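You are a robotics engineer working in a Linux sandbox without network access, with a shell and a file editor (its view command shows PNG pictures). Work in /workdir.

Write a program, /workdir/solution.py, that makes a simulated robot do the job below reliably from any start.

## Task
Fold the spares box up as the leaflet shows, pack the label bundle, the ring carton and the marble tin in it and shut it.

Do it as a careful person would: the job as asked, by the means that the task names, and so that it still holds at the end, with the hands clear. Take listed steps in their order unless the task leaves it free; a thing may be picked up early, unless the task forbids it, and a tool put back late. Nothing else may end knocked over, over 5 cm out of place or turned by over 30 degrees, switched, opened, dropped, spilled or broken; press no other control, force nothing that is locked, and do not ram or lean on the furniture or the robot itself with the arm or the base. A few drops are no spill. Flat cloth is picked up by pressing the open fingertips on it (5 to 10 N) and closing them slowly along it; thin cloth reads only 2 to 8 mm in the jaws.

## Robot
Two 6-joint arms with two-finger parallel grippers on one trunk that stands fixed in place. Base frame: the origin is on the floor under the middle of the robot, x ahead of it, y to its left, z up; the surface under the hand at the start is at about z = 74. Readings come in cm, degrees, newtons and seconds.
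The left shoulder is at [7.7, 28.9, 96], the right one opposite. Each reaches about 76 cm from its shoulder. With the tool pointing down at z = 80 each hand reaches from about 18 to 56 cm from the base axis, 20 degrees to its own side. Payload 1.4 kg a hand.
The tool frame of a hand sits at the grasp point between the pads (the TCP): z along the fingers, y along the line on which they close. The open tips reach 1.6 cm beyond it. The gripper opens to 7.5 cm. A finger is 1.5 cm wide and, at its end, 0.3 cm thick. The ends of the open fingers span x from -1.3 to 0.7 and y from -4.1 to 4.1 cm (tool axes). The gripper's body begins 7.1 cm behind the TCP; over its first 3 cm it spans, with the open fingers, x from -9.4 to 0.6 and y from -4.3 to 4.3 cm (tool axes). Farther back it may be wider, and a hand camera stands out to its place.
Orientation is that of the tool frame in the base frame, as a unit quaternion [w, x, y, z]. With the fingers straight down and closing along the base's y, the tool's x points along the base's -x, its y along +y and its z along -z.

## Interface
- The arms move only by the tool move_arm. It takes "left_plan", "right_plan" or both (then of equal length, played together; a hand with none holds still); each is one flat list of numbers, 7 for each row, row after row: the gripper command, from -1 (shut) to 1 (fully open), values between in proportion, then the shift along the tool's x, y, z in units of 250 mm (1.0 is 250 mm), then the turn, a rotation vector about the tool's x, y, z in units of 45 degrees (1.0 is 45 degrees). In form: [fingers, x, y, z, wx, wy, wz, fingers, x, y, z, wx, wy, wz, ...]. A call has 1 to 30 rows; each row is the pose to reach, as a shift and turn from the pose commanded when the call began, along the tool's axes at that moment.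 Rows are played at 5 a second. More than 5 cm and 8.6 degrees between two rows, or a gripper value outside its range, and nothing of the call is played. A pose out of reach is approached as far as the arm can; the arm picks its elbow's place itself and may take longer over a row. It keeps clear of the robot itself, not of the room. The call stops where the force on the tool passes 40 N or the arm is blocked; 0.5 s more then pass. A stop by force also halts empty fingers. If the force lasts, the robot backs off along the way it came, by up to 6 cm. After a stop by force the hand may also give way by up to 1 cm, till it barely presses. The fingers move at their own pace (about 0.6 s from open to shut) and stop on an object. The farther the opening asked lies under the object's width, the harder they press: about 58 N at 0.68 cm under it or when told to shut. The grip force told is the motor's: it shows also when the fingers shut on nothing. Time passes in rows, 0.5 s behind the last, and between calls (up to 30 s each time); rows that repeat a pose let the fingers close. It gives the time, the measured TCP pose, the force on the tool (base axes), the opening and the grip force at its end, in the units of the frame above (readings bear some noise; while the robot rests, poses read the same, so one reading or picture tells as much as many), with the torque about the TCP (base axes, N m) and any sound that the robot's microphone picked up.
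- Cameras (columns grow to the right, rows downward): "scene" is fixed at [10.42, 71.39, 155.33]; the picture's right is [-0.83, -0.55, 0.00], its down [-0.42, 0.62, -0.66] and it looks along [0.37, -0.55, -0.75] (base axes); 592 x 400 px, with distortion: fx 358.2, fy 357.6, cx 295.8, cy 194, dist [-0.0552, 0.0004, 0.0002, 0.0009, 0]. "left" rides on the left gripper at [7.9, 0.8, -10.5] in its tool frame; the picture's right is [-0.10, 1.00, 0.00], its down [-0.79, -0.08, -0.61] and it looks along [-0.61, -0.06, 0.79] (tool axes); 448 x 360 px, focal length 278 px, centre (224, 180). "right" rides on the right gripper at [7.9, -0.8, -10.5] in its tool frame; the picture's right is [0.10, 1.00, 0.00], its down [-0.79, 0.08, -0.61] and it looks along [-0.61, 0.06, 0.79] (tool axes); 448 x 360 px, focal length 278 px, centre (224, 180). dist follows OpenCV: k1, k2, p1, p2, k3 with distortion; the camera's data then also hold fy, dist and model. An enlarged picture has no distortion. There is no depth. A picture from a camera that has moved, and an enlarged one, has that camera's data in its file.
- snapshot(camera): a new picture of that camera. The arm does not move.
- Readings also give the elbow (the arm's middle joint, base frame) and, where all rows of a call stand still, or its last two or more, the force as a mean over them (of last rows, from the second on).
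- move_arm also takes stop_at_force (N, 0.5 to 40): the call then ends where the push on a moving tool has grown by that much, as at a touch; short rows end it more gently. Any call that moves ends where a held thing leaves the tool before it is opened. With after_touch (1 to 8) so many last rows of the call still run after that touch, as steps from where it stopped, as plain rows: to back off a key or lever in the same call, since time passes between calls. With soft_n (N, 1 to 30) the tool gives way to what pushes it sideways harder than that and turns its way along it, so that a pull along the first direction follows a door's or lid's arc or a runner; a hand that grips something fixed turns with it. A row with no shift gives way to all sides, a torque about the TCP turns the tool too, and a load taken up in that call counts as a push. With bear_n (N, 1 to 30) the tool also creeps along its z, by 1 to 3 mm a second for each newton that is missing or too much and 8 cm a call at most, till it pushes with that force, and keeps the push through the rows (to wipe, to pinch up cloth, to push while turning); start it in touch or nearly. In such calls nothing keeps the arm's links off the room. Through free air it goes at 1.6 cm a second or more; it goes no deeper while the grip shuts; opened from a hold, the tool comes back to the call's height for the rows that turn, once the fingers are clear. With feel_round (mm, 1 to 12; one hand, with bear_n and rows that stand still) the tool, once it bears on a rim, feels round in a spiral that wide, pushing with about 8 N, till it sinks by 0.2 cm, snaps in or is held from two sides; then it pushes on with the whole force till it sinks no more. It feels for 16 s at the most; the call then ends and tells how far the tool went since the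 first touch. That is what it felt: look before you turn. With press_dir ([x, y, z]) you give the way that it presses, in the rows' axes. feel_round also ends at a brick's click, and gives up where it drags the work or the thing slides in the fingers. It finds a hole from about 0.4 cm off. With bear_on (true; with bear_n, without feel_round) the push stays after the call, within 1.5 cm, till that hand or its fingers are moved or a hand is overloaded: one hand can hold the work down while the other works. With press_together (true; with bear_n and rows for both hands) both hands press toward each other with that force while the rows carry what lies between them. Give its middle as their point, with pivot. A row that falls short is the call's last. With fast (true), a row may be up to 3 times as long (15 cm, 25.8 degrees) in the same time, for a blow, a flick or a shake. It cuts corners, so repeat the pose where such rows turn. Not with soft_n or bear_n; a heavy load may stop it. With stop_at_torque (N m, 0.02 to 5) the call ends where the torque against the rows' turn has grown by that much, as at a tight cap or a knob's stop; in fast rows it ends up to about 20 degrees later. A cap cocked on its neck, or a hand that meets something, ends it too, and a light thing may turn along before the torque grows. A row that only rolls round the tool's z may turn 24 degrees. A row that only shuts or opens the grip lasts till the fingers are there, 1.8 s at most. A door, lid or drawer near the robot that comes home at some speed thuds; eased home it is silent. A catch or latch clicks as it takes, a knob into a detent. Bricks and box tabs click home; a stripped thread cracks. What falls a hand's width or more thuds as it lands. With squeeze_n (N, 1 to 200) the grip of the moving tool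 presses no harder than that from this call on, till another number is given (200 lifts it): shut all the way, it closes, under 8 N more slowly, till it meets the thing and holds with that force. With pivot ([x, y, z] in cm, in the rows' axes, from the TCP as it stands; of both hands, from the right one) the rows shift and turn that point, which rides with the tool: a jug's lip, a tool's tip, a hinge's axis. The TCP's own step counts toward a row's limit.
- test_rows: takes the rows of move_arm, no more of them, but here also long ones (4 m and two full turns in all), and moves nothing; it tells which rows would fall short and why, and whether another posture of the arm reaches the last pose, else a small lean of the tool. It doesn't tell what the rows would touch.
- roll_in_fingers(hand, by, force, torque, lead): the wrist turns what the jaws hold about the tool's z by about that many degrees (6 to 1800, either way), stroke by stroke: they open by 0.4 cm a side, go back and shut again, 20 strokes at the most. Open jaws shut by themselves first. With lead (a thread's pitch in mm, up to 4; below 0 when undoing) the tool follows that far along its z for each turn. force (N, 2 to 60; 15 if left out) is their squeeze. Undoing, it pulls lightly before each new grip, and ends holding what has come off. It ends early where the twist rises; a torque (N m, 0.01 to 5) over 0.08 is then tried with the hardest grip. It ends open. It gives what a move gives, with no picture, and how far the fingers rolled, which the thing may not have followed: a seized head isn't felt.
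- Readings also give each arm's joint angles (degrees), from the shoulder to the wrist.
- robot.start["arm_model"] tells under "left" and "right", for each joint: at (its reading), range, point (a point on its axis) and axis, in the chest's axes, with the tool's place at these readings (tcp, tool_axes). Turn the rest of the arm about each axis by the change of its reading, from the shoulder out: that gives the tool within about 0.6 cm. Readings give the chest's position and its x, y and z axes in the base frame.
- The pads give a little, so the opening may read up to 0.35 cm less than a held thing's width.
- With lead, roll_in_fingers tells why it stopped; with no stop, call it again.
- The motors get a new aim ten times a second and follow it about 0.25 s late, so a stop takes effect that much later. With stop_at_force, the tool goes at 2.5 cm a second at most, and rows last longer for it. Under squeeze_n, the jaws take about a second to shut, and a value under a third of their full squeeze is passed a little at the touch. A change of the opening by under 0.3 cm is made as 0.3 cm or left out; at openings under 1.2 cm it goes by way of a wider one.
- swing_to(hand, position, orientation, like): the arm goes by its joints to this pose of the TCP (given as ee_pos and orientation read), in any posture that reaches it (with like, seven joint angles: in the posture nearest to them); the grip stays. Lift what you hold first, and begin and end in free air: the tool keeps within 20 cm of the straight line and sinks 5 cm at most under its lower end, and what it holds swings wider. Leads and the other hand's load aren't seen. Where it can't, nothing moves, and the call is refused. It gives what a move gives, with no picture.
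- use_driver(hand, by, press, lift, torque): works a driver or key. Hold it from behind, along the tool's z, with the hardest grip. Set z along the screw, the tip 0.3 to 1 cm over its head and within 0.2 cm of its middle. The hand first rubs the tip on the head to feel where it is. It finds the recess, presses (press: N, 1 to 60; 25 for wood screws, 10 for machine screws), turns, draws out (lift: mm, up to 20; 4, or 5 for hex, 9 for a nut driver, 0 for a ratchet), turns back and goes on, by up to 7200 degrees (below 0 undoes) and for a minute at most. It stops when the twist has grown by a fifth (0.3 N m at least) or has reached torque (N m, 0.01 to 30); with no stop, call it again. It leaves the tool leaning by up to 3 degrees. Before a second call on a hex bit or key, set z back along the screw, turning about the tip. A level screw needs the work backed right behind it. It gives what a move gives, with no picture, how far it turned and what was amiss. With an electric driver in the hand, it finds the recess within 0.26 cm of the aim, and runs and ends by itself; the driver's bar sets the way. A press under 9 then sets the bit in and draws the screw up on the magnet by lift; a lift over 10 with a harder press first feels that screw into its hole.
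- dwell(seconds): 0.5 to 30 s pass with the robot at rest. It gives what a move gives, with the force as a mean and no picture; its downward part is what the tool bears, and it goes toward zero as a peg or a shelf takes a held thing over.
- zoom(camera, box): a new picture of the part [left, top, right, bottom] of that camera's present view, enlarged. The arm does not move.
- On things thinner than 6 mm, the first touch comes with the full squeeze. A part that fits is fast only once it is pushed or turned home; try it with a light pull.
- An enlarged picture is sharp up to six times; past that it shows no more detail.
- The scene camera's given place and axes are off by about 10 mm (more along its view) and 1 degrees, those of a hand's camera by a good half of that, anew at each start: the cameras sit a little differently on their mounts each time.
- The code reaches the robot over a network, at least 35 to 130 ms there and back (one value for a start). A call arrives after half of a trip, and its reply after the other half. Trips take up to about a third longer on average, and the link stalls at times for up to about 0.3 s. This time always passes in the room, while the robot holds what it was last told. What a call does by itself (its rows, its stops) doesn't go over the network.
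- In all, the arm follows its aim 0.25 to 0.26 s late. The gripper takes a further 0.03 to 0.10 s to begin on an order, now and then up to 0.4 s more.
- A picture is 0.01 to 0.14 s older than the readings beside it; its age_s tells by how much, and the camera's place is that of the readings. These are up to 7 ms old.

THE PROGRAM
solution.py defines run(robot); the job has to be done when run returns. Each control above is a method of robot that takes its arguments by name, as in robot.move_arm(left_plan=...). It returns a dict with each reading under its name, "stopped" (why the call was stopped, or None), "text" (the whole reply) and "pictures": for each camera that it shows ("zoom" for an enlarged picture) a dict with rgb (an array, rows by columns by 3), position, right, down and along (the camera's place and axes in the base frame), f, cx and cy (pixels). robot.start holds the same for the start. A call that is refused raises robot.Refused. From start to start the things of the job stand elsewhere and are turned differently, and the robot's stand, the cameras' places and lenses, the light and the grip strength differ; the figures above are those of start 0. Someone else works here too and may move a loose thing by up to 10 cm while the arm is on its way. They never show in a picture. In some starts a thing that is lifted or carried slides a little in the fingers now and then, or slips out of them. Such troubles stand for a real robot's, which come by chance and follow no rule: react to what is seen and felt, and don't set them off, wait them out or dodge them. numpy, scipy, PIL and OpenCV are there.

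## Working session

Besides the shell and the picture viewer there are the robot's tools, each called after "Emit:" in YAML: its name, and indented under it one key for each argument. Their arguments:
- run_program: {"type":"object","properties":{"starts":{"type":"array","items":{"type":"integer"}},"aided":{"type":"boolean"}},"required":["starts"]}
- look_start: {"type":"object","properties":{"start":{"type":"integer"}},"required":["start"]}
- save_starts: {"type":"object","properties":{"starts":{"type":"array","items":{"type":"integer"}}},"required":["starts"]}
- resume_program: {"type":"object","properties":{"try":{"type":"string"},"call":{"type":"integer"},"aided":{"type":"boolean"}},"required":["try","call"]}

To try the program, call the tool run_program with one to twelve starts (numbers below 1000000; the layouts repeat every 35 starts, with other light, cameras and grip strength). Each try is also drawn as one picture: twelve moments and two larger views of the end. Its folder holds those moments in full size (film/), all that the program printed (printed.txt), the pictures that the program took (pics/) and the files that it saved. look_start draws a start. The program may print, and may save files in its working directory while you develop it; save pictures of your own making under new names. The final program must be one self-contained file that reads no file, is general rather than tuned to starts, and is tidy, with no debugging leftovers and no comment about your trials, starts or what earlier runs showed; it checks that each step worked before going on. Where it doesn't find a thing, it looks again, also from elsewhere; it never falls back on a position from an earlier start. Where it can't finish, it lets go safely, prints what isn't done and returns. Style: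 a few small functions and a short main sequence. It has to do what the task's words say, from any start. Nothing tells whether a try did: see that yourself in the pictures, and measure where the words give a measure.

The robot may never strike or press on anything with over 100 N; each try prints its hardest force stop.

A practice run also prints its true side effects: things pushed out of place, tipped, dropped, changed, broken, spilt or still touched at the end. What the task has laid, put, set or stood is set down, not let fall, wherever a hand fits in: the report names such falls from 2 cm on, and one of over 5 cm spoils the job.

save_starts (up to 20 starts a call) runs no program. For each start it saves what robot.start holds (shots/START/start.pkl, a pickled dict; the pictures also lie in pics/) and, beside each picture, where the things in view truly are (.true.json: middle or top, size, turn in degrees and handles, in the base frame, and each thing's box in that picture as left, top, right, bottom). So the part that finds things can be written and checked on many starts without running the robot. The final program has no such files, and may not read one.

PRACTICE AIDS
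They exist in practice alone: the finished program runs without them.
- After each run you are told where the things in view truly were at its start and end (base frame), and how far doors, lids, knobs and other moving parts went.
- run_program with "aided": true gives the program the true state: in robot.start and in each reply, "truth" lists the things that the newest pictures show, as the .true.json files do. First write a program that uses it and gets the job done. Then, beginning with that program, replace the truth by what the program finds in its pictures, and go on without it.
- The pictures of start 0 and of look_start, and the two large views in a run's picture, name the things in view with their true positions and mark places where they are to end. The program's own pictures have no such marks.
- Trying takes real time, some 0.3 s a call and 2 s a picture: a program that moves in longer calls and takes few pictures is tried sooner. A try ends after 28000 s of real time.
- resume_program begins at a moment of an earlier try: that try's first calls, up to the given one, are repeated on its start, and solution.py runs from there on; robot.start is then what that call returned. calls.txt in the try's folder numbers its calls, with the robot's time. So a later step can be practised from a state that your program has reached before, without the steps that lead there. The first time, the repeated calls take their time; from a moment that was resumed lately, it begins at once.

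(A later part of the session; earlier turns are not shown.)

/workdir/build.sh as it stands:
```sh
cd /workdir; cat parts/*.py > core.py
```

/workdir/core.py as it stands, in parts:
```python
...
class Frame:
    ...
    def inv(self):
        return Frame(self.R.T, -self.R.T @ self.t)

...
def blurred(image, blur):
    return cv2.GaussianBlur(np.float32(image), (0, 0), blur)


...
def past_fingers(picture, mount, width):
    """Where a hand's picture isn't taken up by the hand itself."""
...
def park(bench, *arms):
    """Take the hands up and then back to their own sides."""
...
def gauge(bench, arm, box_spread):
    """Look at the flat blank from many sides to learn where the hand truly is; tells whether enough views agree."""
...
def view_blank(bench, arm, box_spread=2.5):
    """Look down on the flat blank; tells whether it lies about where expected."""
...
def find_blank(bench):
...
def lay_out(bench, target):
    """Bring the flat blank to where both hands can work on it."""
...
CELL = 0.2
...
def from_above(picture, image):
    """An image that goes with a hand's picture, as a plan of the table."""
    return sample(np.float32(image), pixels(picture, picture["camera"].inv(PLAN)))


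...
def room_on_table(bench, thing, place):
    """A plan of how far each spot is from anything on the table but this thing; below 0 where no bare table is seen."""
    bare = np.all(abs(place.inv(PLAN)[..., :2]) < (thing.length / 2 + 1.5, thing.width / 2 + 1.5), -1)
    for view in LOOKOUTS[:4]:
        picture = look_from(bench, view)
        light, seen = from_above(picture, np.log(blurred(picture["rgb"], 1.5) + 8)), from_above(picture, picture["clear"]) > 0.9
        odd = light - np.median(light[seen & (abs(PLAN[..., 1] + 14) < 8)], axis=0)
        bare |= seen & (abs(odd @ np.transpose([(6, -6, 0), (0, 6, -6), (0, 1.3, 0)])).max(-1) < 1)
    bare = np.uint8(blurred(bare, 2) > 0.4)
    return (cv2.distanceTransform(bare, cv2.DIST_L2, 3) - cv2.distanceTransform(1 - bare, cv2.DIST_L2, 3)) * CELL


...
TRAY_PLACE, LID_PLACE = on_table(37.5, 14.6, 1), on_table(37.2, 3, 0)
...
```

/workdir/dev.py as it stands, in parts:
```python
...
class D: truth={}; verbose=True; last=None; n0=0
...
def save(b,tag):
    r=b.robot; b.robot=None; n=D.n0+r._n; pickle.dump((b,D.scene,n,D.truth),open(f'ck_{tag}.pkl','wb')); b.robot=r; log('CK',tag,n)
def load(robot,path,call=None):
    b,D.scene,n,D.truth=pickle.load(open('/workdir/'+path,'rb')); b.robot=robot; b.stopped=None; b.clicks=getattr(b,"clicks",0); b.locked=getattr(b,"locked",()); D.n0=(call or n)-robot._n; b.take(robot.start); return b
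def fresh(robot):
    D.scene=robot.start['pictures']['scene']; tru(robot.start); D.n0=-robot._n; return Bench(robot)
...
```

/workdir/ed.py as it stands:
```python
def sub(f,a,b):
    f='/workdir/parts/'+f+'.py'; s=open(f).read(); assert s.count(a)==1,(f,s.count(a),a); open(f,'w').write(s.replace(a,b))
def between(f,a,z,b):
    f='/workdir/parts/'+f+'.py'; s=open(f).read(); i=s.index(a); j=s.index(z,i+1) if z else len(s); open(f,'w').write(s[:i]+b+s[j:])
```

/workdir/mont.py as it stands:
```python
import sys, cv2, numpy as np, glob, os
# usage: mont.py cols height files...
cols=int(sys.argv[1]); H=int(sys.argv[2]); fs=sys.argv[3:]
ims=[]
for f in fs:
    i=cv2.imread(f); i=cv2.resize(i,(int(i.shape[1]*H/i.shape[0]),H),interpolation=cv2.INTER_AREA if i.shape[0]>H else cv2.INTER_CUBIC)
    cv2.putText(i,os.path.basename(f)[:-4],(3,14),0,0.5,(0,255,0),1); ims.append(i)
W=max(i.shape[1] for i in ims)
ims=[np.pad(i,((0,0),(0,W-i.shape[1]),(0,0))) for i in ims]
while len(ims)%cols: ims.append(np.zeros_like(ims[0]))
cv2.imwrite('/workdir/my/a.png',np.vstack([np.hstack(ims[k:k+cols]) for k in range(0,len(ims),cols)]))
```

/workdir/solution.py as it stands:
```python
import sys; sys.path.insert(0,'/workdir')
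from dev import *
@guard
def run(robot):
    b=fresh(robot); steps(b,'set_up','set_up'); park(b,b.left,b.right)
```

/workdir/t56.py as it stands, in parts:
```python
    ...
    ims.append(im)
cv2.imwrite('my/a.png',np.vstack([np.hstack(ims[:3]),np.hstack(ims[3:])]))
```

Emit:
run_program:
  starts: [23,10,21,8]
  aided: true

```text
start 23: the program ran to its end; ended at 258 s after 164 calls; force stops 0; side effects: none; picture: runs/133_start23/film.png
truly, at the start (base frame, cm): spares box middle [51.3, 26.1, 74.1], turned 21.0 degrees; label bundle middle [68.6, -6.9, 74.9], turned 143.0 degrees; spares box inside top [51.3, 26.2, 74.3], turned 21.0 degrees; ring carton middle [53.0, -2.9, 75.0], turned -37.0 degrees; marble tin middle [40.8, -0.5, 75.0], turned 57.0 degrees; gear guard middle [40.4, -51.0, 75.2], turned -90.0 degrees; spares box left side middle [39.3, 21.6, 74.1], turned to 0.0 degrees (shut 90.0, open 0.0); spares box left back ear middle [35.6, 31.4, 74.1], turned to 0.0 degrees (shut 90.0, open 0.0); spares box left front ear middle [43.0, 11.7, 74.1], turned to -0.0 degrees (shut 90.0, open 0.0); spares box left lid wing middle [32.9, 41.6, 74.1], turned to 0.0 degrees (shut 90.0, open 0.0); big gear middle [39.4, -26.5, 77.0], turned -90.0 degrees; spares box back wall middle [47.6, 36.0, 74.1], turned to -0.0 degrees (shut 90.0, open 0.0); spares box front wall middle [55.0, 16.2, 74.1], turned to -0.0 degrees (shut 90.0, open 0.0); idler gear middle [50.4, -27.5, 75.4], turned -90.0 degrees; spares box wall top middle [56.1, 13.4, 74.1], turned to -0.0 degrees (shut 90.0, open 0.0); spares box inner wall middle [57.1, 10.6, 74.1], turned to -0.0 degrees (shut 90.0, open 0.0)
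truly, at the end (base frame, cm): spares box middle [39.9, 16.0, 74.2], turned 6.0 degrees; label bundle middle [57.1, -13.3, 74.9], turned 144.0 degrees; spares box inside top [39.9, 16.2, 74.3], turned 6.0 degrees; ring carton middle [41.4, -15.2, 75.0], turned -37.0 degrees; marble tin middle [32.5, -11.8, 75.0], turned 58.0 degrees; spares box lid middle [37.7, 36.5, 74.1], turned to 0.0 degrees (shut 90.0, open 0.0); spares box left lid wing middle [26.0, 35.6, 74.2], turned to 0.1 degrees (shut 90.0, open 0.0); big gear middle [39.4, -26.5, 77.0], turned -90.0 degrees; spares box lid flap middle [36.6, 46.1, 74.2], turned to 0.0 degrees (shut 90.0, open 0.0); spares box back wall middle [38.8, 26.5, 74.2], turned to -0.0 degrees (shut 90.0, open 0.0); spares box left back ear middle [26.1, 25.1, 74.2], turned to 0.0 degrees (shut 90.0, open 0.0); spares box right lid wing middle [49.3, 38.1, 74.2], turned to 0.0 degrees (shut 90.0, open 0.0); gear guard middle [40.4, -51.0, 75.2], turned -90.0 degrees; idler gear middle [50.4, -27.5, 75.4], turned -90.0 degrees; spindle gear middle [48.9, -18.5, 77.5], turned -90.0 degrees; spares box right back ear middle [51.5, 27.9, 74.2], turned to 0.0 degrees (shut 90.0, open 0.0)
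truly, parts that move: spares box left side turns from 90 (shut) to 0 (open) degrees: 0 at the start, 0 to 0 on the way, 0 at the end; spares box left back ear turns from 90 (shut) to 0 (open) degrees: 0 at the start, 0 to 0 on the way, 0 at the end; spares box left front ear turns from 90 (shut) to 0 (open) degrees: -0 at the start, -0 to -0 on the way, 0 at the end; spares box left lid wing turns from 90 (shut) to 0 (open) degrees: 0 at the start, 0 to 0.1 on the way, 0.1 at the end; spares box back wall turns from 90 (shut) to 0 (open) degrees: -0 at the start, -0 to -0 on the way, -0 at the end; spares box front wall turns from 90 (shut) to 0 (open) degrees: -0 at the start, -0 to -0 on the way, -0 at the end; spares box wall top turns from 90 (shut) to 0 (open) degrees: -0 at the start, -0 to -0 on the way, -0 at the end; spares box inner wall turns from 90 (shut) to 0 (open) degrees: -0 at the start, -0 to -0 on the way, 0 at the end

start 10: the program ran to its end; ended at 219 s after 150 calls; force stops 0; side effects: none; picture: runs/133_start10/film.png
truly, at the start (base frame, cm): spares box middle [34.5, 15.0, 74.1], turned -10.0 degrees; label bundle middle [48.7, -7.5, 74.9], turned 27.0 degrees; spares box inside top [34.5, 15.2, 74.3], turned -10.0 degrees; ring carton middle [53.7, 4.1, 75.0], turned -112.0 degrees; marble tin middle [22.3, -12.8, 75.0], turned 153.0 degrees; spares box back wall middle [36.3, 25.4, 74.1], turned to -0.0 degrees (shut 90.0, open 0.0); spares box left side middle [21.9, 17.2, 74.1], turned to 0.0 degrees (shut 90.0, open 0.0); spares box left back ear middle [23.7, 27.5, 74.1], turned to 0.0 degrees (shut 90.0, open 0.0); spares box right side middle [47.1, 12.8, 74.1], turned to 0.0 degrees (shut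 90.0, open 0.0); spares box front wall middle [32.7, 4.6, 74.1], turned to -0.0 degrees (shut 90.0, open 0.0); spares box right back ear middle [48.9, 23.2, 74.1], turned to 0.0 degrees (shut 90.0, open 0.0); spares box inner wall middle [31.7, -1.2, 74.1], turned to -0.0 degrees (shut 90.0, open 0.0); spares box lid middle [38.0, 35.3, 74.1], turned to 0.0 degrees (shut 90.0, open 0.0); spindle gear middle [33.9, -18.5, 77.5], turned -90.0 degrees; spares box wall top middle [32.2, 1.6, 74.1], turned to -0.0 degrees (shut 90.0, open 0.0); spares box left front ear middle [20.1, 6.8, 74.1], turned to -0.0 degrees (shut 90.0, open 0.0)
truly, at the end (base frame, cm): spares box middle [36.9, 14.7, 74.2], turned 1.0 degrees; label bundle middle [33.9, -13.3, 74.9], turned 27.0 degrees; spares box inside top [36.9, 14.9, 74.3], turned 1.0 degrees; ring carton middle [53.8, -7.9, 75.0], turned -114.0 degrees; marble tin middle [24.0, -9.5, 75.0], turned 153.0 degrees; spares box left lid wing middle [24.8, 35.5, 74.2], turned to 0.0 degrees (shut 90.0, open 0.0); big gear middle [24.4, -26.5, 77.0], turned -90.0 degrees; idler gear middle [35.4, -27.5, 75.4], turned -90.0 degrees; spares box lid middle [36.6, 35.3, 74.1], turned to 0.0 degrees (shut 90.0, open 0.0); spares box lid flap middle [36.4, 44.9, 74.2], turned to 0.0 degrees (shut 90.0, open 0.0); spindle gear middle [33.9, -18.5, 77.5], turned -90.0 degrees; spares box back wall middle [36.7, 25.3, 74.2], turned to -0.0 degrees (shut 90.0, open 0.0); spares box left back ear middle [24.0, 25.0, 74.2], turned to 0.0 degrees (shut 90.0, open 0.0); crank middle [49.4, -28.4, 77.8], turned -90.0 degrees; gear guard middle [25.4, -51.0, 75.2], turned -90.0 degrees; spindle gear middle [42.4, -18.5, 77.5], turned -90.0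 degrees
truly, parts that move: spares box back wall turns from 90 (shut) to 0 (open) degrees: -0 at the start, -0 to -0 on the way, -0 at the end; spares box left side turns from 90 (shut) to 0 (open) degrees: 0 at the start, 0 to 0 on the way, 0 at the end; spares box left back ear turns from 90 (shut) to 0 (open) degrees: 0 at the start, 0 to 0 on the way, 0 at the end; spares box right side turns from 90 (shut) to 0 (open) degrees: 0 at the start, 0 to 0 on the way, 0 at the end; spares box front wall turns from 90 (shut) to 0 (open) degrees: -0 at the start, -0 to -0 on the way, 0 at the end; spares box right back ear turns from 90 (shut) to 0 (open) degrees: 0 at the start, 0 to 0 on the way, 0 at the end; spares box inner wall turns from 90 (shut) to 0 (open) degrees: -0 at the start, -0 to 0.1 on the way, 0.1 at the end; spares box lid turns from 90 (shut) to 0 (open) degrees: 0 at the start, 0 to 0 on the way, 0 at the end

start 21: the program ran to its end; ended at 210 s after 140 calls; force stops 0; side effects: none; picture: runs/133_start21/film.png
truly, at the start (base frame, cm): spares box middle [30.1, 18.7, 74.1], turned 26.0 degrees; label bundle middle [28.5, -17.0, 74.9], turned -177.0 degrees; spares box inside top [30.0, 18.8, 74.3], turned 26.0 degrees; ring carton middle [43.2, -12.3, 75.0], turned -87.0 degrees; marble tin middle [26.7, -9.8, 75.0], turned 178.0 degrees; spares box front wall middle [34.7, 9.2, 74.1], turned to -0.0 degrees (shut 90.0, open 0.0); spares box wall top middle [36.1, 6.5, 74.1], turned to -0.0 degrees (shut 90.0, open 0.0); spares box inner wall middle [37.4, 3.9, 74.1], turned to -0.0 degrees (shut 90.0, open 0.0); spares box left front ear middle [23.2, 3.6, 74.1], turned to -0.0 degrees (shut 90.0,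 open 0.0); spares box left side middle [18.6, 13.0, 74.1], turned to 0.0 degrees (shut 90.0, open 0.0); spares box right front ear middle [46.2, 14.9, 74.1], turned to -0.0 degrees (shut 90.0, open 0.0); spindle gear middle [33.9, -23.5, 77.5], turned -90.0 degrees; spares box right side middle [41.6, 24.4, 74.1], turned to 0.0 degrees (shut 90.0, open 0.0); spares box back wall middle [25.4, 28.2, 74.1], turned to -0.0 degrees (shut 90.0, open 0.0); spindle gear middle [42.4, -23.5, 77.5], turned -90.0 degrees; big gear middle [24.4, -31.5, 77.0], turned -90.0 degrees
truly, at the end (base frame, cm): spares box middle [37.0, 13.9, 74.2], turned 1.0 degrees; label bundle middle [32.6, -17.1, 74.9], turned -178.0 degrees; spares box inside top [37.0, 14.0, 74.3], turned 1.0 degrees; ring carton middle [43.2, -12.3, 75.0], turned -87.0 degrees; marble tin middle [30.2, -11.8, 75.0], turned 178.0 degrees; idler gear middle [35.4, -32.5, 75.4], turned -90.0 degrees; big gear middle [24.4, -31.5, 77.0], turned -90.0 degrees; spindle gear middle [33.9, -23.5, 77.5], turned -90.0 degrees; spares box lid middle [36.5, 34.5, 74.1], turned to 0.0 degrees (shut 90.0, open 0.0); spares box lid flap middle [36.3, 44.1, 74.2], turned to 0.0 degrees (shut 90.0, open 0.0); spares box left lid wing middle [24.8, 34.5, 74.2], turned to 0.0 degrees (shut 90.0, open 0.0); spindle gear middle [42.4, -23.5, 77.5], turned -90.0 degrees; spares box back wall middle [36.8, 24.4, 74.2], turned to -0.0 degrees (shut 90.0, open 0.0); crank middle [49.4, -33.4, 77.8], turned -90.0 degrees; spares box left back ear middle [24.0, 24.0, 74.2], turned to 0.0 degrees (shut 90.0, open 0.0); spares box right lid wing middle [48.2, 35.1, 74.2], turned to 0.0 degrees (shut 90.0, open 0.0)
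truly, parts that move: spares box front wall turns from 90 (shut) to 0 (open) degrees: -0 at the start, -0 to -0 on the way, -0 at the end; spares box wall top turns from 90 (shut) to 0 (open) degrees: -0 at the start, -0.1 to -0 on the way, -0 at the end; spares box inner wall turns from 90 (shut) to 0 (open) degrees: -0 at the start, -0 to 0.1 on the way, 0 at the end; spares box left front ear turns from 90 (shut) to 0 (open) degrees: -0 at the start, -0 to -0 on the way, 0 at the end; spares box left side turns from 90 (shut) to 0 (open) degrees: 0 at the start, 0 to 0 on the way, 0 at the end; spares box right front ear turns from 90 (shut) to 0 (open) degrees: -0 at the start, -0 to 0.5 on the way, 0.5 at the end; spares box right side turns from 90 (shut) to 0 (open) degrees: 0 at the start, 0 to 0 on the way, 0 at the end; spares box back wall turns from 90 (shut) to 0 (open) degrees: -0 at the start, -0 to -0 on the way, -0 at the end

start 8: the program ran to its end; ended at 193 s after 138 calls; force stops 0; side effects: none; picture: runs/133_start8/film.png
truly, at the start (base frame, cm): spares box middle [39.5, 22.3, 74.1], turned -17.0 degrees; label bundle middle [49.3, -7.9, 74.9], turned 107.0 degrees; spares box inside top [39.6, 22.5, 74.3], turned -17.0 degrees; ring carton middle [60.0, -9.2, 75.0], turned 91.0 degrees; marble tin middle [32.8, -7.3, 75.0], turned 46.0 degrees; gear guard middle [35.4, -56.0, 75.2], turned -90.0 degrees; spares box back wall middle [42.5, 32.4, 74.1], turned to -0.0 degrees (shut 90.0, open 0.0); spares box left side middle [27.2, 26.0, 74.1], turned to 0.0 degrees (shut 90.0, open 0.0); spares box front wall middle [36.5, 12.2, 74.1], turned to -0.0 degrees (shut 90.0, open 0.0); spares box left back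 ear middle [30.3, 36.0, 74.1], turned to 0.0 degrees (shut 90.0, open 0.0); big gear middle [34.4, -31.5, 77.0], turned -90.0 degrees; spares box wall top middle [35.6, 9.3, 74.1], turned to -0.0 degrees (shut 90.0, open 0.0); spares box right side middle [51.8, 18.6, 74.1], turned to 0.0 degrees (shut 90.0, open 0.0); spares box left front ear middle [24.2, 15.9, 74.1], turned to -0.0 degrees (shut 90.0, open 0.0); idler gear middle [45.4, -32.5, 75.4], turned -90.0 degrees; spares box right back ear middle [54.8, 28.7, 74.1], turned to 0.0 degrees (shut 90.0, open 0.0)
truly, at the end (base frame, cm): spares box middle [38.1, 15.0, 74.2], turned -2.0 degrees; label bundle middle [41.2, -13.6, 74.9], turned 107.0 degrees; spares box inside top [38.1, 15.2, 74.3], turned -2.0 degrees; ring carton middle [55.3, -10.3, 75.0], turned 88.0 degrees; marble tin middle [32.2, -12.4, 75.0], turned 45.0 degrees; big gear middle [34.4, -31.5, 77.0], turned -90.0 degrees; spares box left lid wing middle [27.3, 36.5, 74.2], turned to 0.1 degrees (shut 90.0, open 0.0); spares box lid middle [39.0, 35.6, 74.1], turned to 0.0 degrees (shut 90.0, open 0.0); spares box lid flap middle [39.4, 45.2, 74.2], turned to 0.0 degrees (shut 90.0, open 0.0); spares box left back ear middle [25.8, 26.1, 74.2], turned to 0.0 degrees (shut 90.0, open 0.0); idler gear middle [45.4, -32.5, 75.4], turned -90.0 degrees; spindle gear middle [43.9, -23.5, 77.5], turned -90.0 degrees; spares box back wall middle [38.6, 25.6, 74.2], turned to -0.0 degrees (shut 90.0, open 0.0); spares box right lid wing middle [50.7, 35.5, 74.2], turned to 0.0 degrees (shut 90.0, open 0.0); gear guard middle [35.4, -56.0, 75.2], turned -90.0 degrees; spindle gear middle [52.4, -23.5, 77.5], turned -90.0 degrees
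truly, parts that move: spares box back wall turns from 90 (shut) to 0 (open) degrees: -0 at the start, -0 to -0 on the way, -0 at the end; spares box left side turns from 90 (shut) to 0 (open) degrees: 0 at the start, 0 to 0 on the way, 0 at the end; spares box front wall turns from 90 (shut) to 0 (open) degrees: -0 at the start, -0 to -0 on the way, -0 at the end; spares box left back ear turns from 90 (shut) to 0 (open) degrees: 0 at the start, 0 to 0 on the way, 0 at the end; spares box wall top turns from 90 (shut) to 0 (open) degrees: -0 at the start, -0 to -0 on the way, -0 at the end; spares box right side turns from 90 (shut) to 0 (open) degrees: 0 at the start, 0 to 0 on the way, 0 at the end; spares box left front ear turns from 90 (shut) to 0 (open) degrees: -0 at the start, -0 to -0 on the way, 0 at the end; spares box right back ear turns from 90 (shut) to 0 (open) degrees: 0 at the start, 0 to 0 on the way, 0 at the end
```

```bash
cd /workdir; for s in 23 10; do echo == $s; cut -c1-120 runs/133_start$s/log.txt | grep -v "^  find" ; done; cat runs/133_start*/printed.txt; python3 - <<'EOF'
import numpy as np,glob,cv2
from core import *
ims=[]
for s in (23,10,21,8):
    for f in sorted(glob.glob(f'runs/133_start{s}/room_*.npy'))[:3]:
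        r=np.load(f).astype(np.float32); im=np.uint8(np.dstack([np.clip(r/3,0,1)*255]*2+[np.where(r<0,200,np.clip(r/3,0,1)*255)]))[::-1].copy()
        cv2.putText(im,f'{s} {f[-7:-4]}',(3,14),0,0.5,(0,255,0),1)
        for x in range(20,80,10):
            for y in range(-30,20,10): cv2.circle(im,(int((x-10)/CELL),int(len(im)-(y+40)/CELL)),1,(255,0,0),-1)
        ims.append(im)
while len(ims)%4: ims.append(ims[0]*0)
cv2.imwrite('my/a.png',np.vstack([np.hstack(ims[k:k+4]) for k in range(0,len(ims),4)]))
EOF
```

```text
== 23
  target 32.0,-11.8
  target 40.6,-15.4
  target 56.5,-13.5
off -0.7,0.3,0.0 0.7947441444943317
163 survey m938 39.2,16.3,6.8
CK set_up 163
== 10
  target 23.0,-10.2
  target 32.6,-13.8
  target 53.4,-7.4
off 0.9,-0.0,0.0 0.1927901114558741
149 survey m951 37.8,14.7,1.2
CK set_up 149
```

View /workdir/my/a.png

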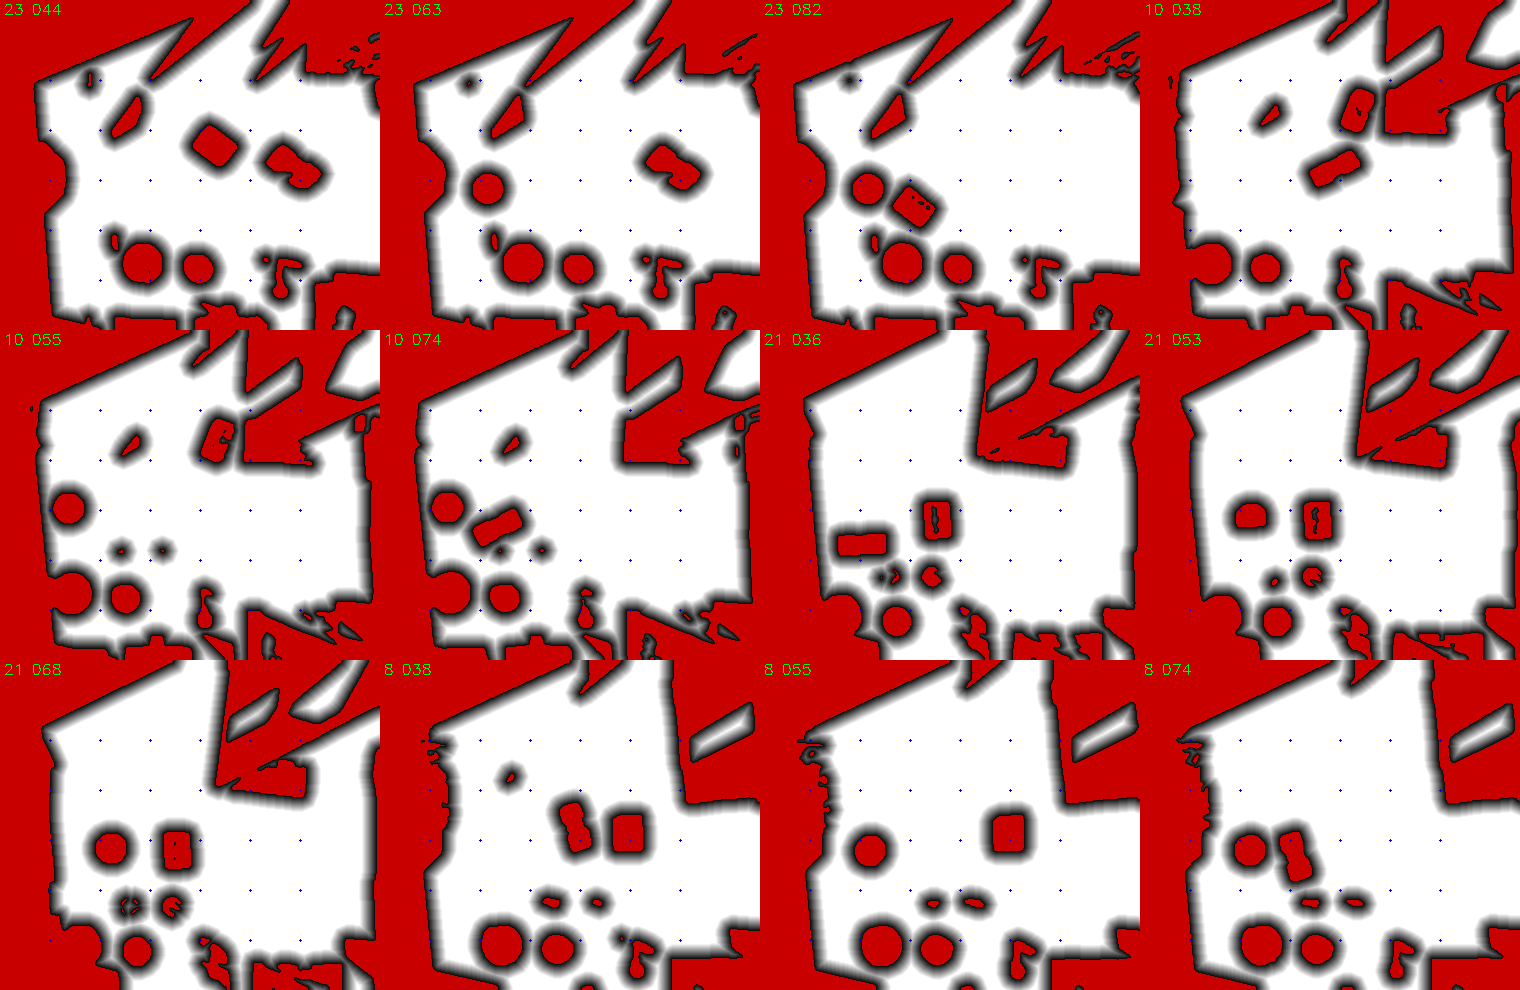

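```bash
cd /workdir; cat > t63.py <<'EOF'
import pickle,glob,numpy as np,cv2,sys
from core import *
def views(run):
    P=pickle.load(open(f'runs/{run}/pics.pkl','rb')); n=int(sorted(glob.glob(f'runs/{run}/room_*'))[0][-7:-4])
    Q=[p for p in P if p['n']<=n and p['cam']=='right'][-4:]
    return [dict(p['pic'],camera=p['camera'],clear=past_fingers(p['pic'],p['hands']['right'][0].inv@p['camera'],7.5)) for p in Q]
if __name__=='__main__':
  rows=[]
  for s in (23,10,21,8):
    rows.append(np.hstack([np.uint8(from_above(p,p['rgb'])*(0.3+0.7*from_above(p,p['clear']))[...,None])[::-1,:,::-1][90:] for p in views(f'133_start{s}')]))
  cv2.imwrite('my/a.png',np.vstack(rows))
EOF
python3 t63.py
```

```text
(no output)
```

View /workdir/my/a.png

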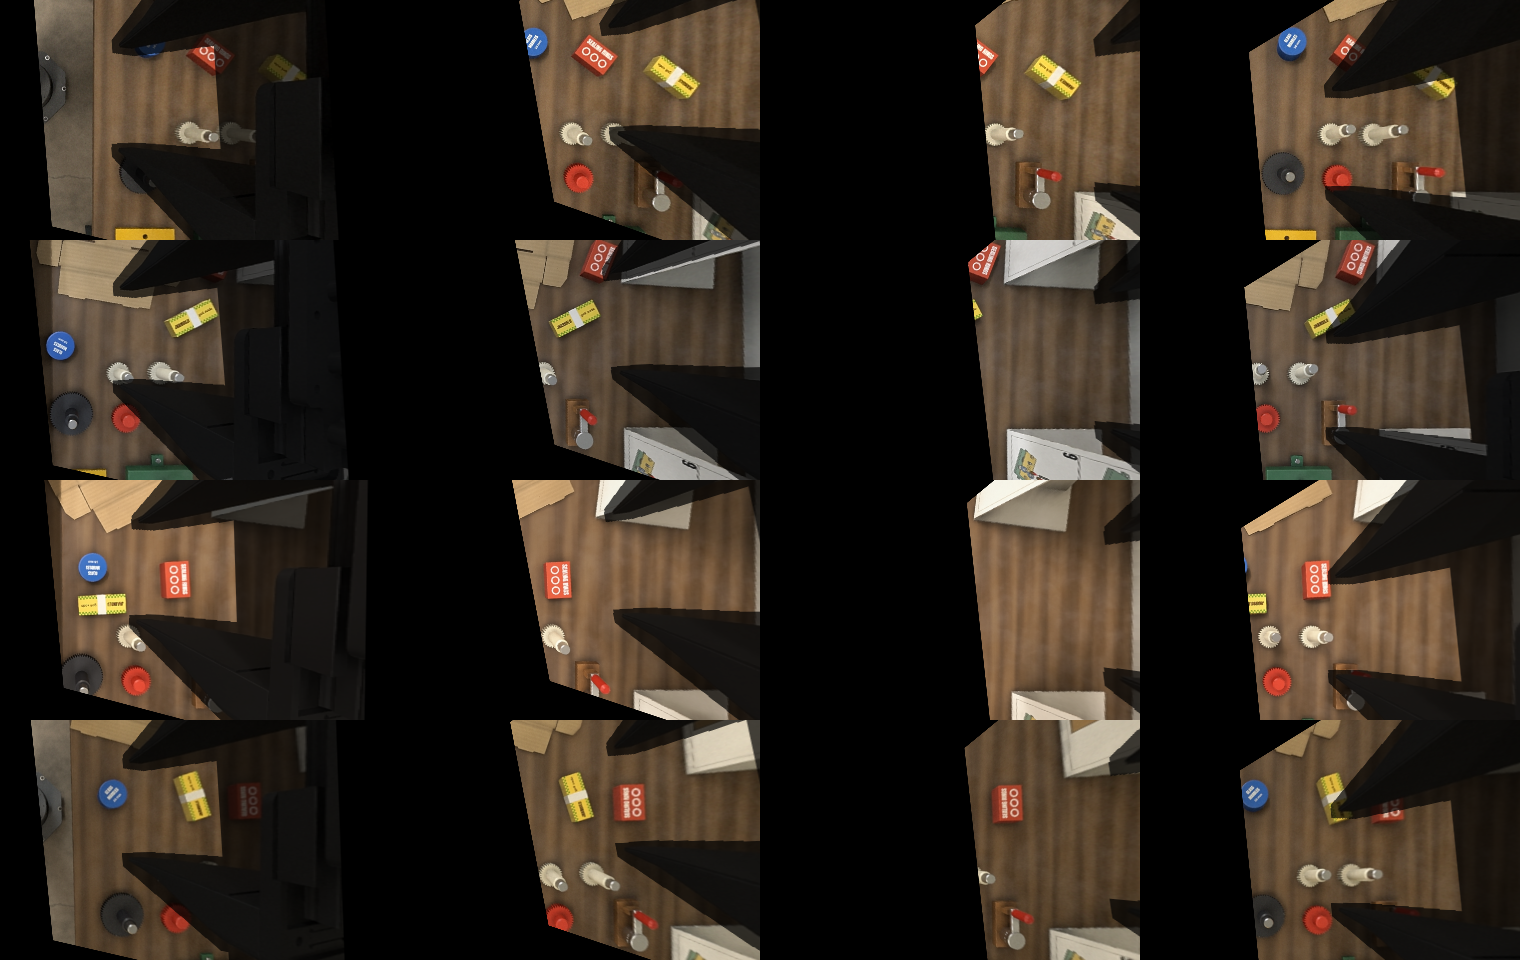

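```bash
cd /workdir; cat > t64.py <<'EOF'
from t63 import *
def room(V,W,thr):
    bare=np.zeros(PLAN.shape[:2],bool)
    for picture in V:
        light,seen=from_above(picture,np.log(blurred(picture["rgb"],1.5)+8)),from_above(picture,picture["clear"])>0.9
        odd=light-np.median(light[seen&(abs(PLAN[...,1]+14)<8)],axis=0)
        bare|=seen&(abs(odd@np.transpose(W)).max(-1)<1)
    return blurred(bare,2)>thr
rows=[]
for s in (23,10,21,8):
    V=views(f'133_start{s}')
    rows.append(np.hstack([np.uint8(room(V,W,t)*255)[::-1][90:] for W,t in (([(6,-6,0),(0,6,-6),(0,0,1.6)],0.6),([(6,-6,0),(0,6,-6),(0,0,2.2)],0.6),([(6,-6,0),(0,6,-6),(-2,0,3.5)],0.6),([(7,-7,0),(0,7,-7),(-1,0,3.2)],0.7))]))
cv2.imwrite('my/a.png',np.vstack(rows))
EOF
python3 t64.py
```

```text
(no output)
```

View /workdir/my/a.png

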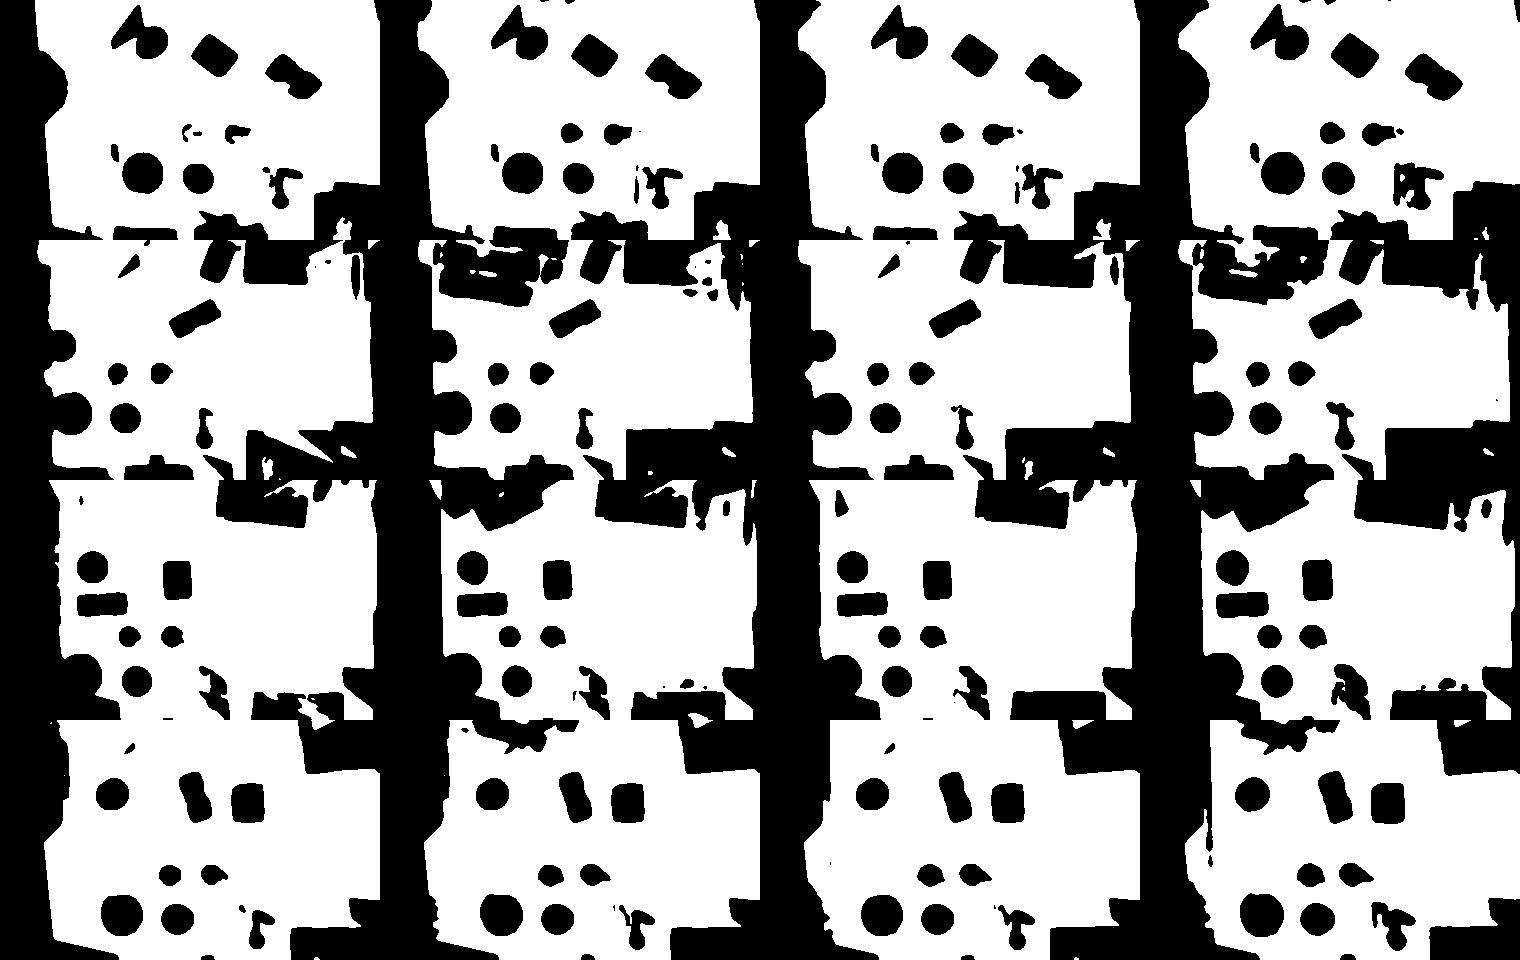

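```bash
cd /workdir; python3 - <<'EOF'
from ed import *
sub('7_pack',"(0, 6, -6), (0, 1.3, 0)])).max(-1) < 1)\n    bare = np.uint8(blurred(bare, 2) > 0.4)","(0, 6, -6), (-2, 0, 3.5)])).max(-1) < 1)\n    bare = np.uint8(blurred(bare, 2) > 0.65)")
import pickle,numpy as np
from core import *
for s in (23,10,21,8):
    P=pickle.load(open(f'runs/133_start{s}/pics.pkl','rb')); last=None; out=[]
    for p in P:
        t=p['truth'].get('spares box')
        if t and (t['centre'][:2],t['yaw'])!=last: last=(t['centre'][:2],t['yaw']); out.append((p['n'],*last[0],last[1]))
    print(s,out)
EOF
sh build.sh; python3 mont.py 4 270 $(ls runs/133_start23/pics/*_left.png | sed -n 2,9p) runs/133_start23/film/{07,08,09,11}*
```

```text
23 [(2, 51.3, 26.1, 21.0), (108, 42.3, 17.1, 10.0), (114, 40.4, 16.4, 8.0), (120, 40.2, 16.1, 7.0), (126, 39.9, 16.0, 6.0)]
10 [(2, 34.5, 15.0, -10.0), (100, 35.7, 14.6, -6.0), (106, 36.4, 14.3, -1.0), (112, 36.9, 14.7, 1.0)]
21 [(2, 30.1, 18.7, 26.0), (90, 35.3, 14.6, 6.0), (96, 36.7, 13.8, 2.0), (102, 37.0, 13.9, 1.0)]
8 [(2, 39.5, 22.3, -17.0), (100, 38.1, 15.0, -2.0)]
```

View /workdir/my/a.png

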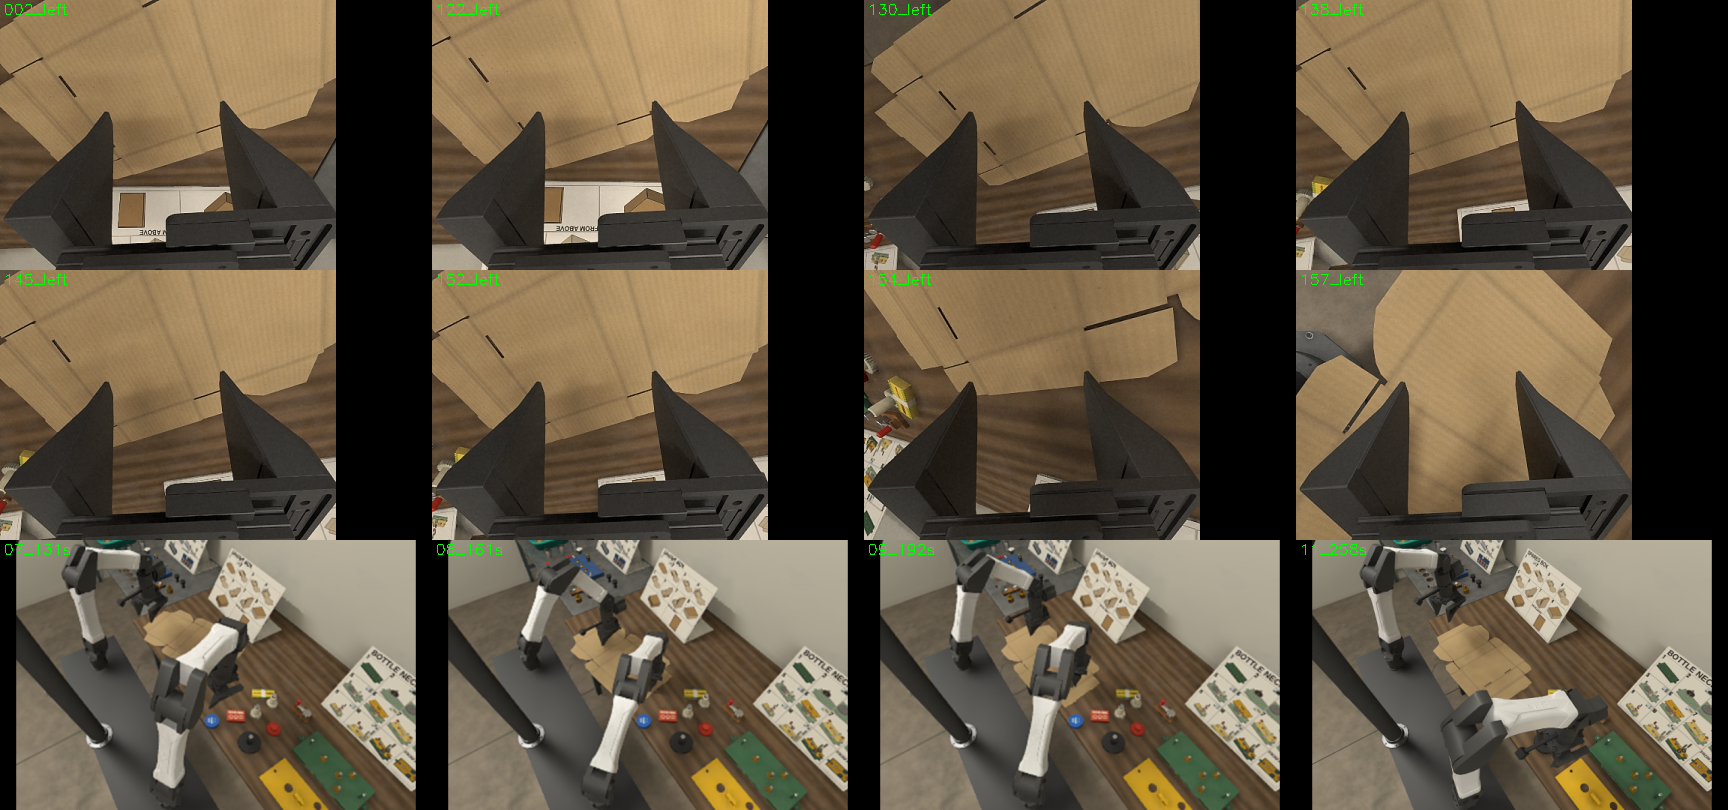

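```bash
cd /workdir; cat > e8.py <<'EOF'
import sys; sys.path.insert(0,'/workdir')
from dev import *
@guard
def run(robot):
    b=fresh(robot); D.verbose=False; find_blank(b); park(b,b.left); gauge(b,b.right,2.5); view_blank(b,b.left,0.5); save(b,'a'); D.verbose=True
    lay_out(b,TRAY_PLACE); park(b,b.left,b.right)
EOF
cp e8.py solution.py
```

```text
(no output)
```

Emit:
run_program:
  starts: [23]
  aided: true

```text
start 23: the program ran to its end; ended at 96 s after 47 calls; force stops 0; side effects: none; picture: runs/134_start23/film.png
truly, at the start (base frame, cm): spares box middle [51.3, 26.1, 74.1], turned 21.0 degrees; label bundle middle [68.6, -6.9, 74.9], turned 143.0 degrees; spares box inside top [51.3, 26.2, 74.3], turned 21.0 degrees; ring carton middle [53.0, -2.9, 75.0], turned -37.0 degrees; marble tin middle [40.8, -0.5, 75.0], turned 57.0 degrees; gear guard middle [40.4, -51.0, 75.2], turned -90.0 degrees; spares box left side middle [39.3, 21.6, 74.1], turned to 0.0 degrees (shut 90.0, open 0.0); spares box left back ear middle [35.6, 31.4, 74.1], turned to 0.0 degrees (shut 90.0, open 0.0); spares box left front ear middle [43.0, 11.7, 74.1], turned to -0.0 degrees (shut 90.0, open 0.0); spares box left lid wing middle [32.9, 41.6, 74.1], turned to 0.0 degrees (shut 90.0, open 0.0); big gear middle [39.4, -26.5, 77.0], turned -90.0 degrees; spares box back wall middle [47.6, 36.0, 74.1], turned to -0.0 degrees (shut 90.0, open 0.0); spares box front wall middle [55.0, 16.2, 74.1], turned to -0.0 degrees (shut 90.0, open 0.0); idler gear middle [50.4, -27.5, 75.4], turned -90.0 degrees; spares box wall top middle [56.1, 13.4, 74.1], turned to -0.0 degrees (shut 90.0, open 0.0); spares box inner wall middle [57.1, 10.6,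 74.1], turned to -0.0 degrees (shut 90.0, open 0.0)
truly, at the end (base frame, cm): spares box middle [40.0, 16.1, 74.2], turned 6.0 degrees; label bundle middle [68.6, -6.9, 74.9], turned 143.0 degrees; spares box inside top [40.0, 16.2, 74.3], turned 6.0 degrees; ring carton middle [52.5, -5.0, 75.0], turned -9.0 degrees; spares box left lid wing middle [26.1, 35.6, 74.2], turned to 0.1 degrees (shut 90.0, open 0.0); spares box lid middle [37.8, 36.6, 74.1], turned to 0.0 degrees (shut 90.0, open 0.0); spares box lid flap middle [36.7, 46.1, 74.2], turned to 0.0 degrees (shut 90.0, open 0.0); big gear middle [39.4, -26.5, 77.0], turned -90.0 degrees; spares box back wall middle [38.9, 26.6, 74.2], turned to -0.0 degrees (shut 90.0, open 0.0); spares box left back ear middle [26.1, 25.1, 74.2], turned to 0.0 degrees (shut 90.0, open 0.0); spares box right lid wing middle [49.4, 38.2, 74.2], turned to 0.0 degrees (shut 90.0, open 0.0); idler gear middle [50.4, -27.5, 75.4], turned -90.0 degrees; gear guard middle [40.4, -51.0, 75.2], turned -90.0 degrees; spindle gear middle [48.9, -18.5, 77.5], turned -90.0 degrees; spares box right back ear middle [51.6, 27.9, 74.2], turned to 0.0 degrees (shut 90.0, open 0.0); spares box left side middle [27.3, 14.7, 74.2], turned to 0.0 degrees (shut 90.0, open 0.0)
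truly, parts that move: spares box left side turns from 90 (shut) to 0 (open) degrees: 0 at the start, 0 to 0 on the way, 0 at the end; spares box left back ear turns from 90 (shut) to 0 (open) degrees: 0 at the start, 0 to 0 on the way, 0 at the end; spares box left front ear turns from 90 (shut) to 0 (open) degrees: -0 at the start, -0 to -0 on the way, 0 at the end; spares box left lid wing turns from 90 (shut) to 0 (open) degrees: 0 at the start, 0 to 0.1 on the way, 0.1 at the end; spares box back wall turns from 90 (shut) to 0 (open) degrees: -0 at the start, -0 to -0 on the way, -0 at the end; spares box front wall turns from 90 (shut) to 0 (open) degrees: -0 at the start, -0.1 to -0 on the way, 0 at the end; spares box wall top turns from 90 (shut) to 0 (open) degrees: -0 at the start, -0 to -0 on the way, -0 at the end; spares box inner wall turns from 90 (shut) to 0 (open) degrees: -0 at the start, -0 to -0 on the way, 0 at the end
```

```bash
cd /workdir; cat $(ls -d runs/13[4-9]_start23 | tail -n 1)/log.txt | cut -c1-170
```

```text
CK a 22
23 slide l -0.8,18.0,0.1 e-0.8,-0.0,0.1 F-3,-0,9 w0.0 r -0.6,-16.4,0.2 e-0.6,-0.1,0.2 F-5,-2,9 w0.0 
24 slide l -10.8,10.9,0.2 e-0.3,-0.1,0.2 F5,2,7 w0.0 r -22.8,-21.8,-0.0 e-1.0,-0.5,-0.3 F7,2,5 w0.0 [42.8,17.2 11] 
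25 slide l -10.8,10.9,8.5 e-0.0,0.1,0.3 F0,0,-1 w0.0 r -22.5,-21.9,7.9 e0.3,-0.0,-0.1 F1,-0,-2 w0.0 
27 view_blan l -2.8,8.9,17.1 e0.2,-0.1,0.1 F-0,-1,-1 w7.5 
29 slide l -0.5,18.2,0.1 e-0.5,0.2,0.1 F0,0,8 w0.0 r -0.5,-16.5,-0.2 e-0.5,-0.2,-0.2 F5,2,10 w0.0 
30 slide l -2.5,17.4,0.1 e-1.0,-0.1,0.1 F5,2,7 w0.0 r -5.6,-16.9,-0.1 e-0.1,-0.3,0.1 F7,1,6 w0.0 [40.5,16.4 8] 
31 slide l -2.2,17.4,8.3 e0.4,-0.0,0.2 F1,-0,-1 w0.0 r -5.2,-16.9,7.9 e0.4,-0.1,-0.1 F1,0,-2 w0.0 
33 view_blan l -2.6,8.8,17.1 e0.4,-0.2,0.1 F-0,-0,-0 w7.5 
35 slide l -0.6,18.1,0.1 e-0.6,0.1,0.1 F0,0,8 w0.0 r -0.7,-16.4,-0.2 e-0.7,-0.1,-0.2 F-3,-1,7 w0.0 
36 slide l -0.5,17.6,0.0 e-0.5,0.1,-0.0 F-3,4,9 w0.0 r -2.7,-16.6,-0.1 e0.1,0.0,0.1 F6,2,7 w0.0 [40.2,16.2 7] 
37 slide l -0.7,17.5,8.1 e-0.2,-0.1,0.1 F1,-0,-2 w0.0 r -2.4,-16.8,7.9 e0.2,-0.2,-0.0 F-0,1,-1 w0.0 
39 view_blan l -2.9,8.8,17.0 e0.1,-0.2,0.0 F-0,1,-2 w7.5 
41 slide l -0.6,18.2,0.0 e-0.6,0.2,0.0 F-0,-0,7 w0.0 r -0.6,-16.4,-0.2 e-0.6,-0.1,-0.2 F0,-1,8 w0.0 
42 slide l -0.6,17.7,0.1 e-0.7,0.0,0.0 F-3,3,9 w0.0 r -2.4,-16.5,-0.1 e0.0,-0.0,0.1 F8,2,6 w0.0 [40.0,16.1 6] 
43 slide l -0.5,17.6,8.2 e0.0,-0.1,0.1 F1,-0,-2 w0.0 r -2.2,-16.7,7.9 e0.2,-0.2,-0.1 F1,-0,-2 w0.0 
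45 view_blan l -2.8,8.8,17.1 e0.2,-0.2,0.1 F0,0,-1 w7.5 
```

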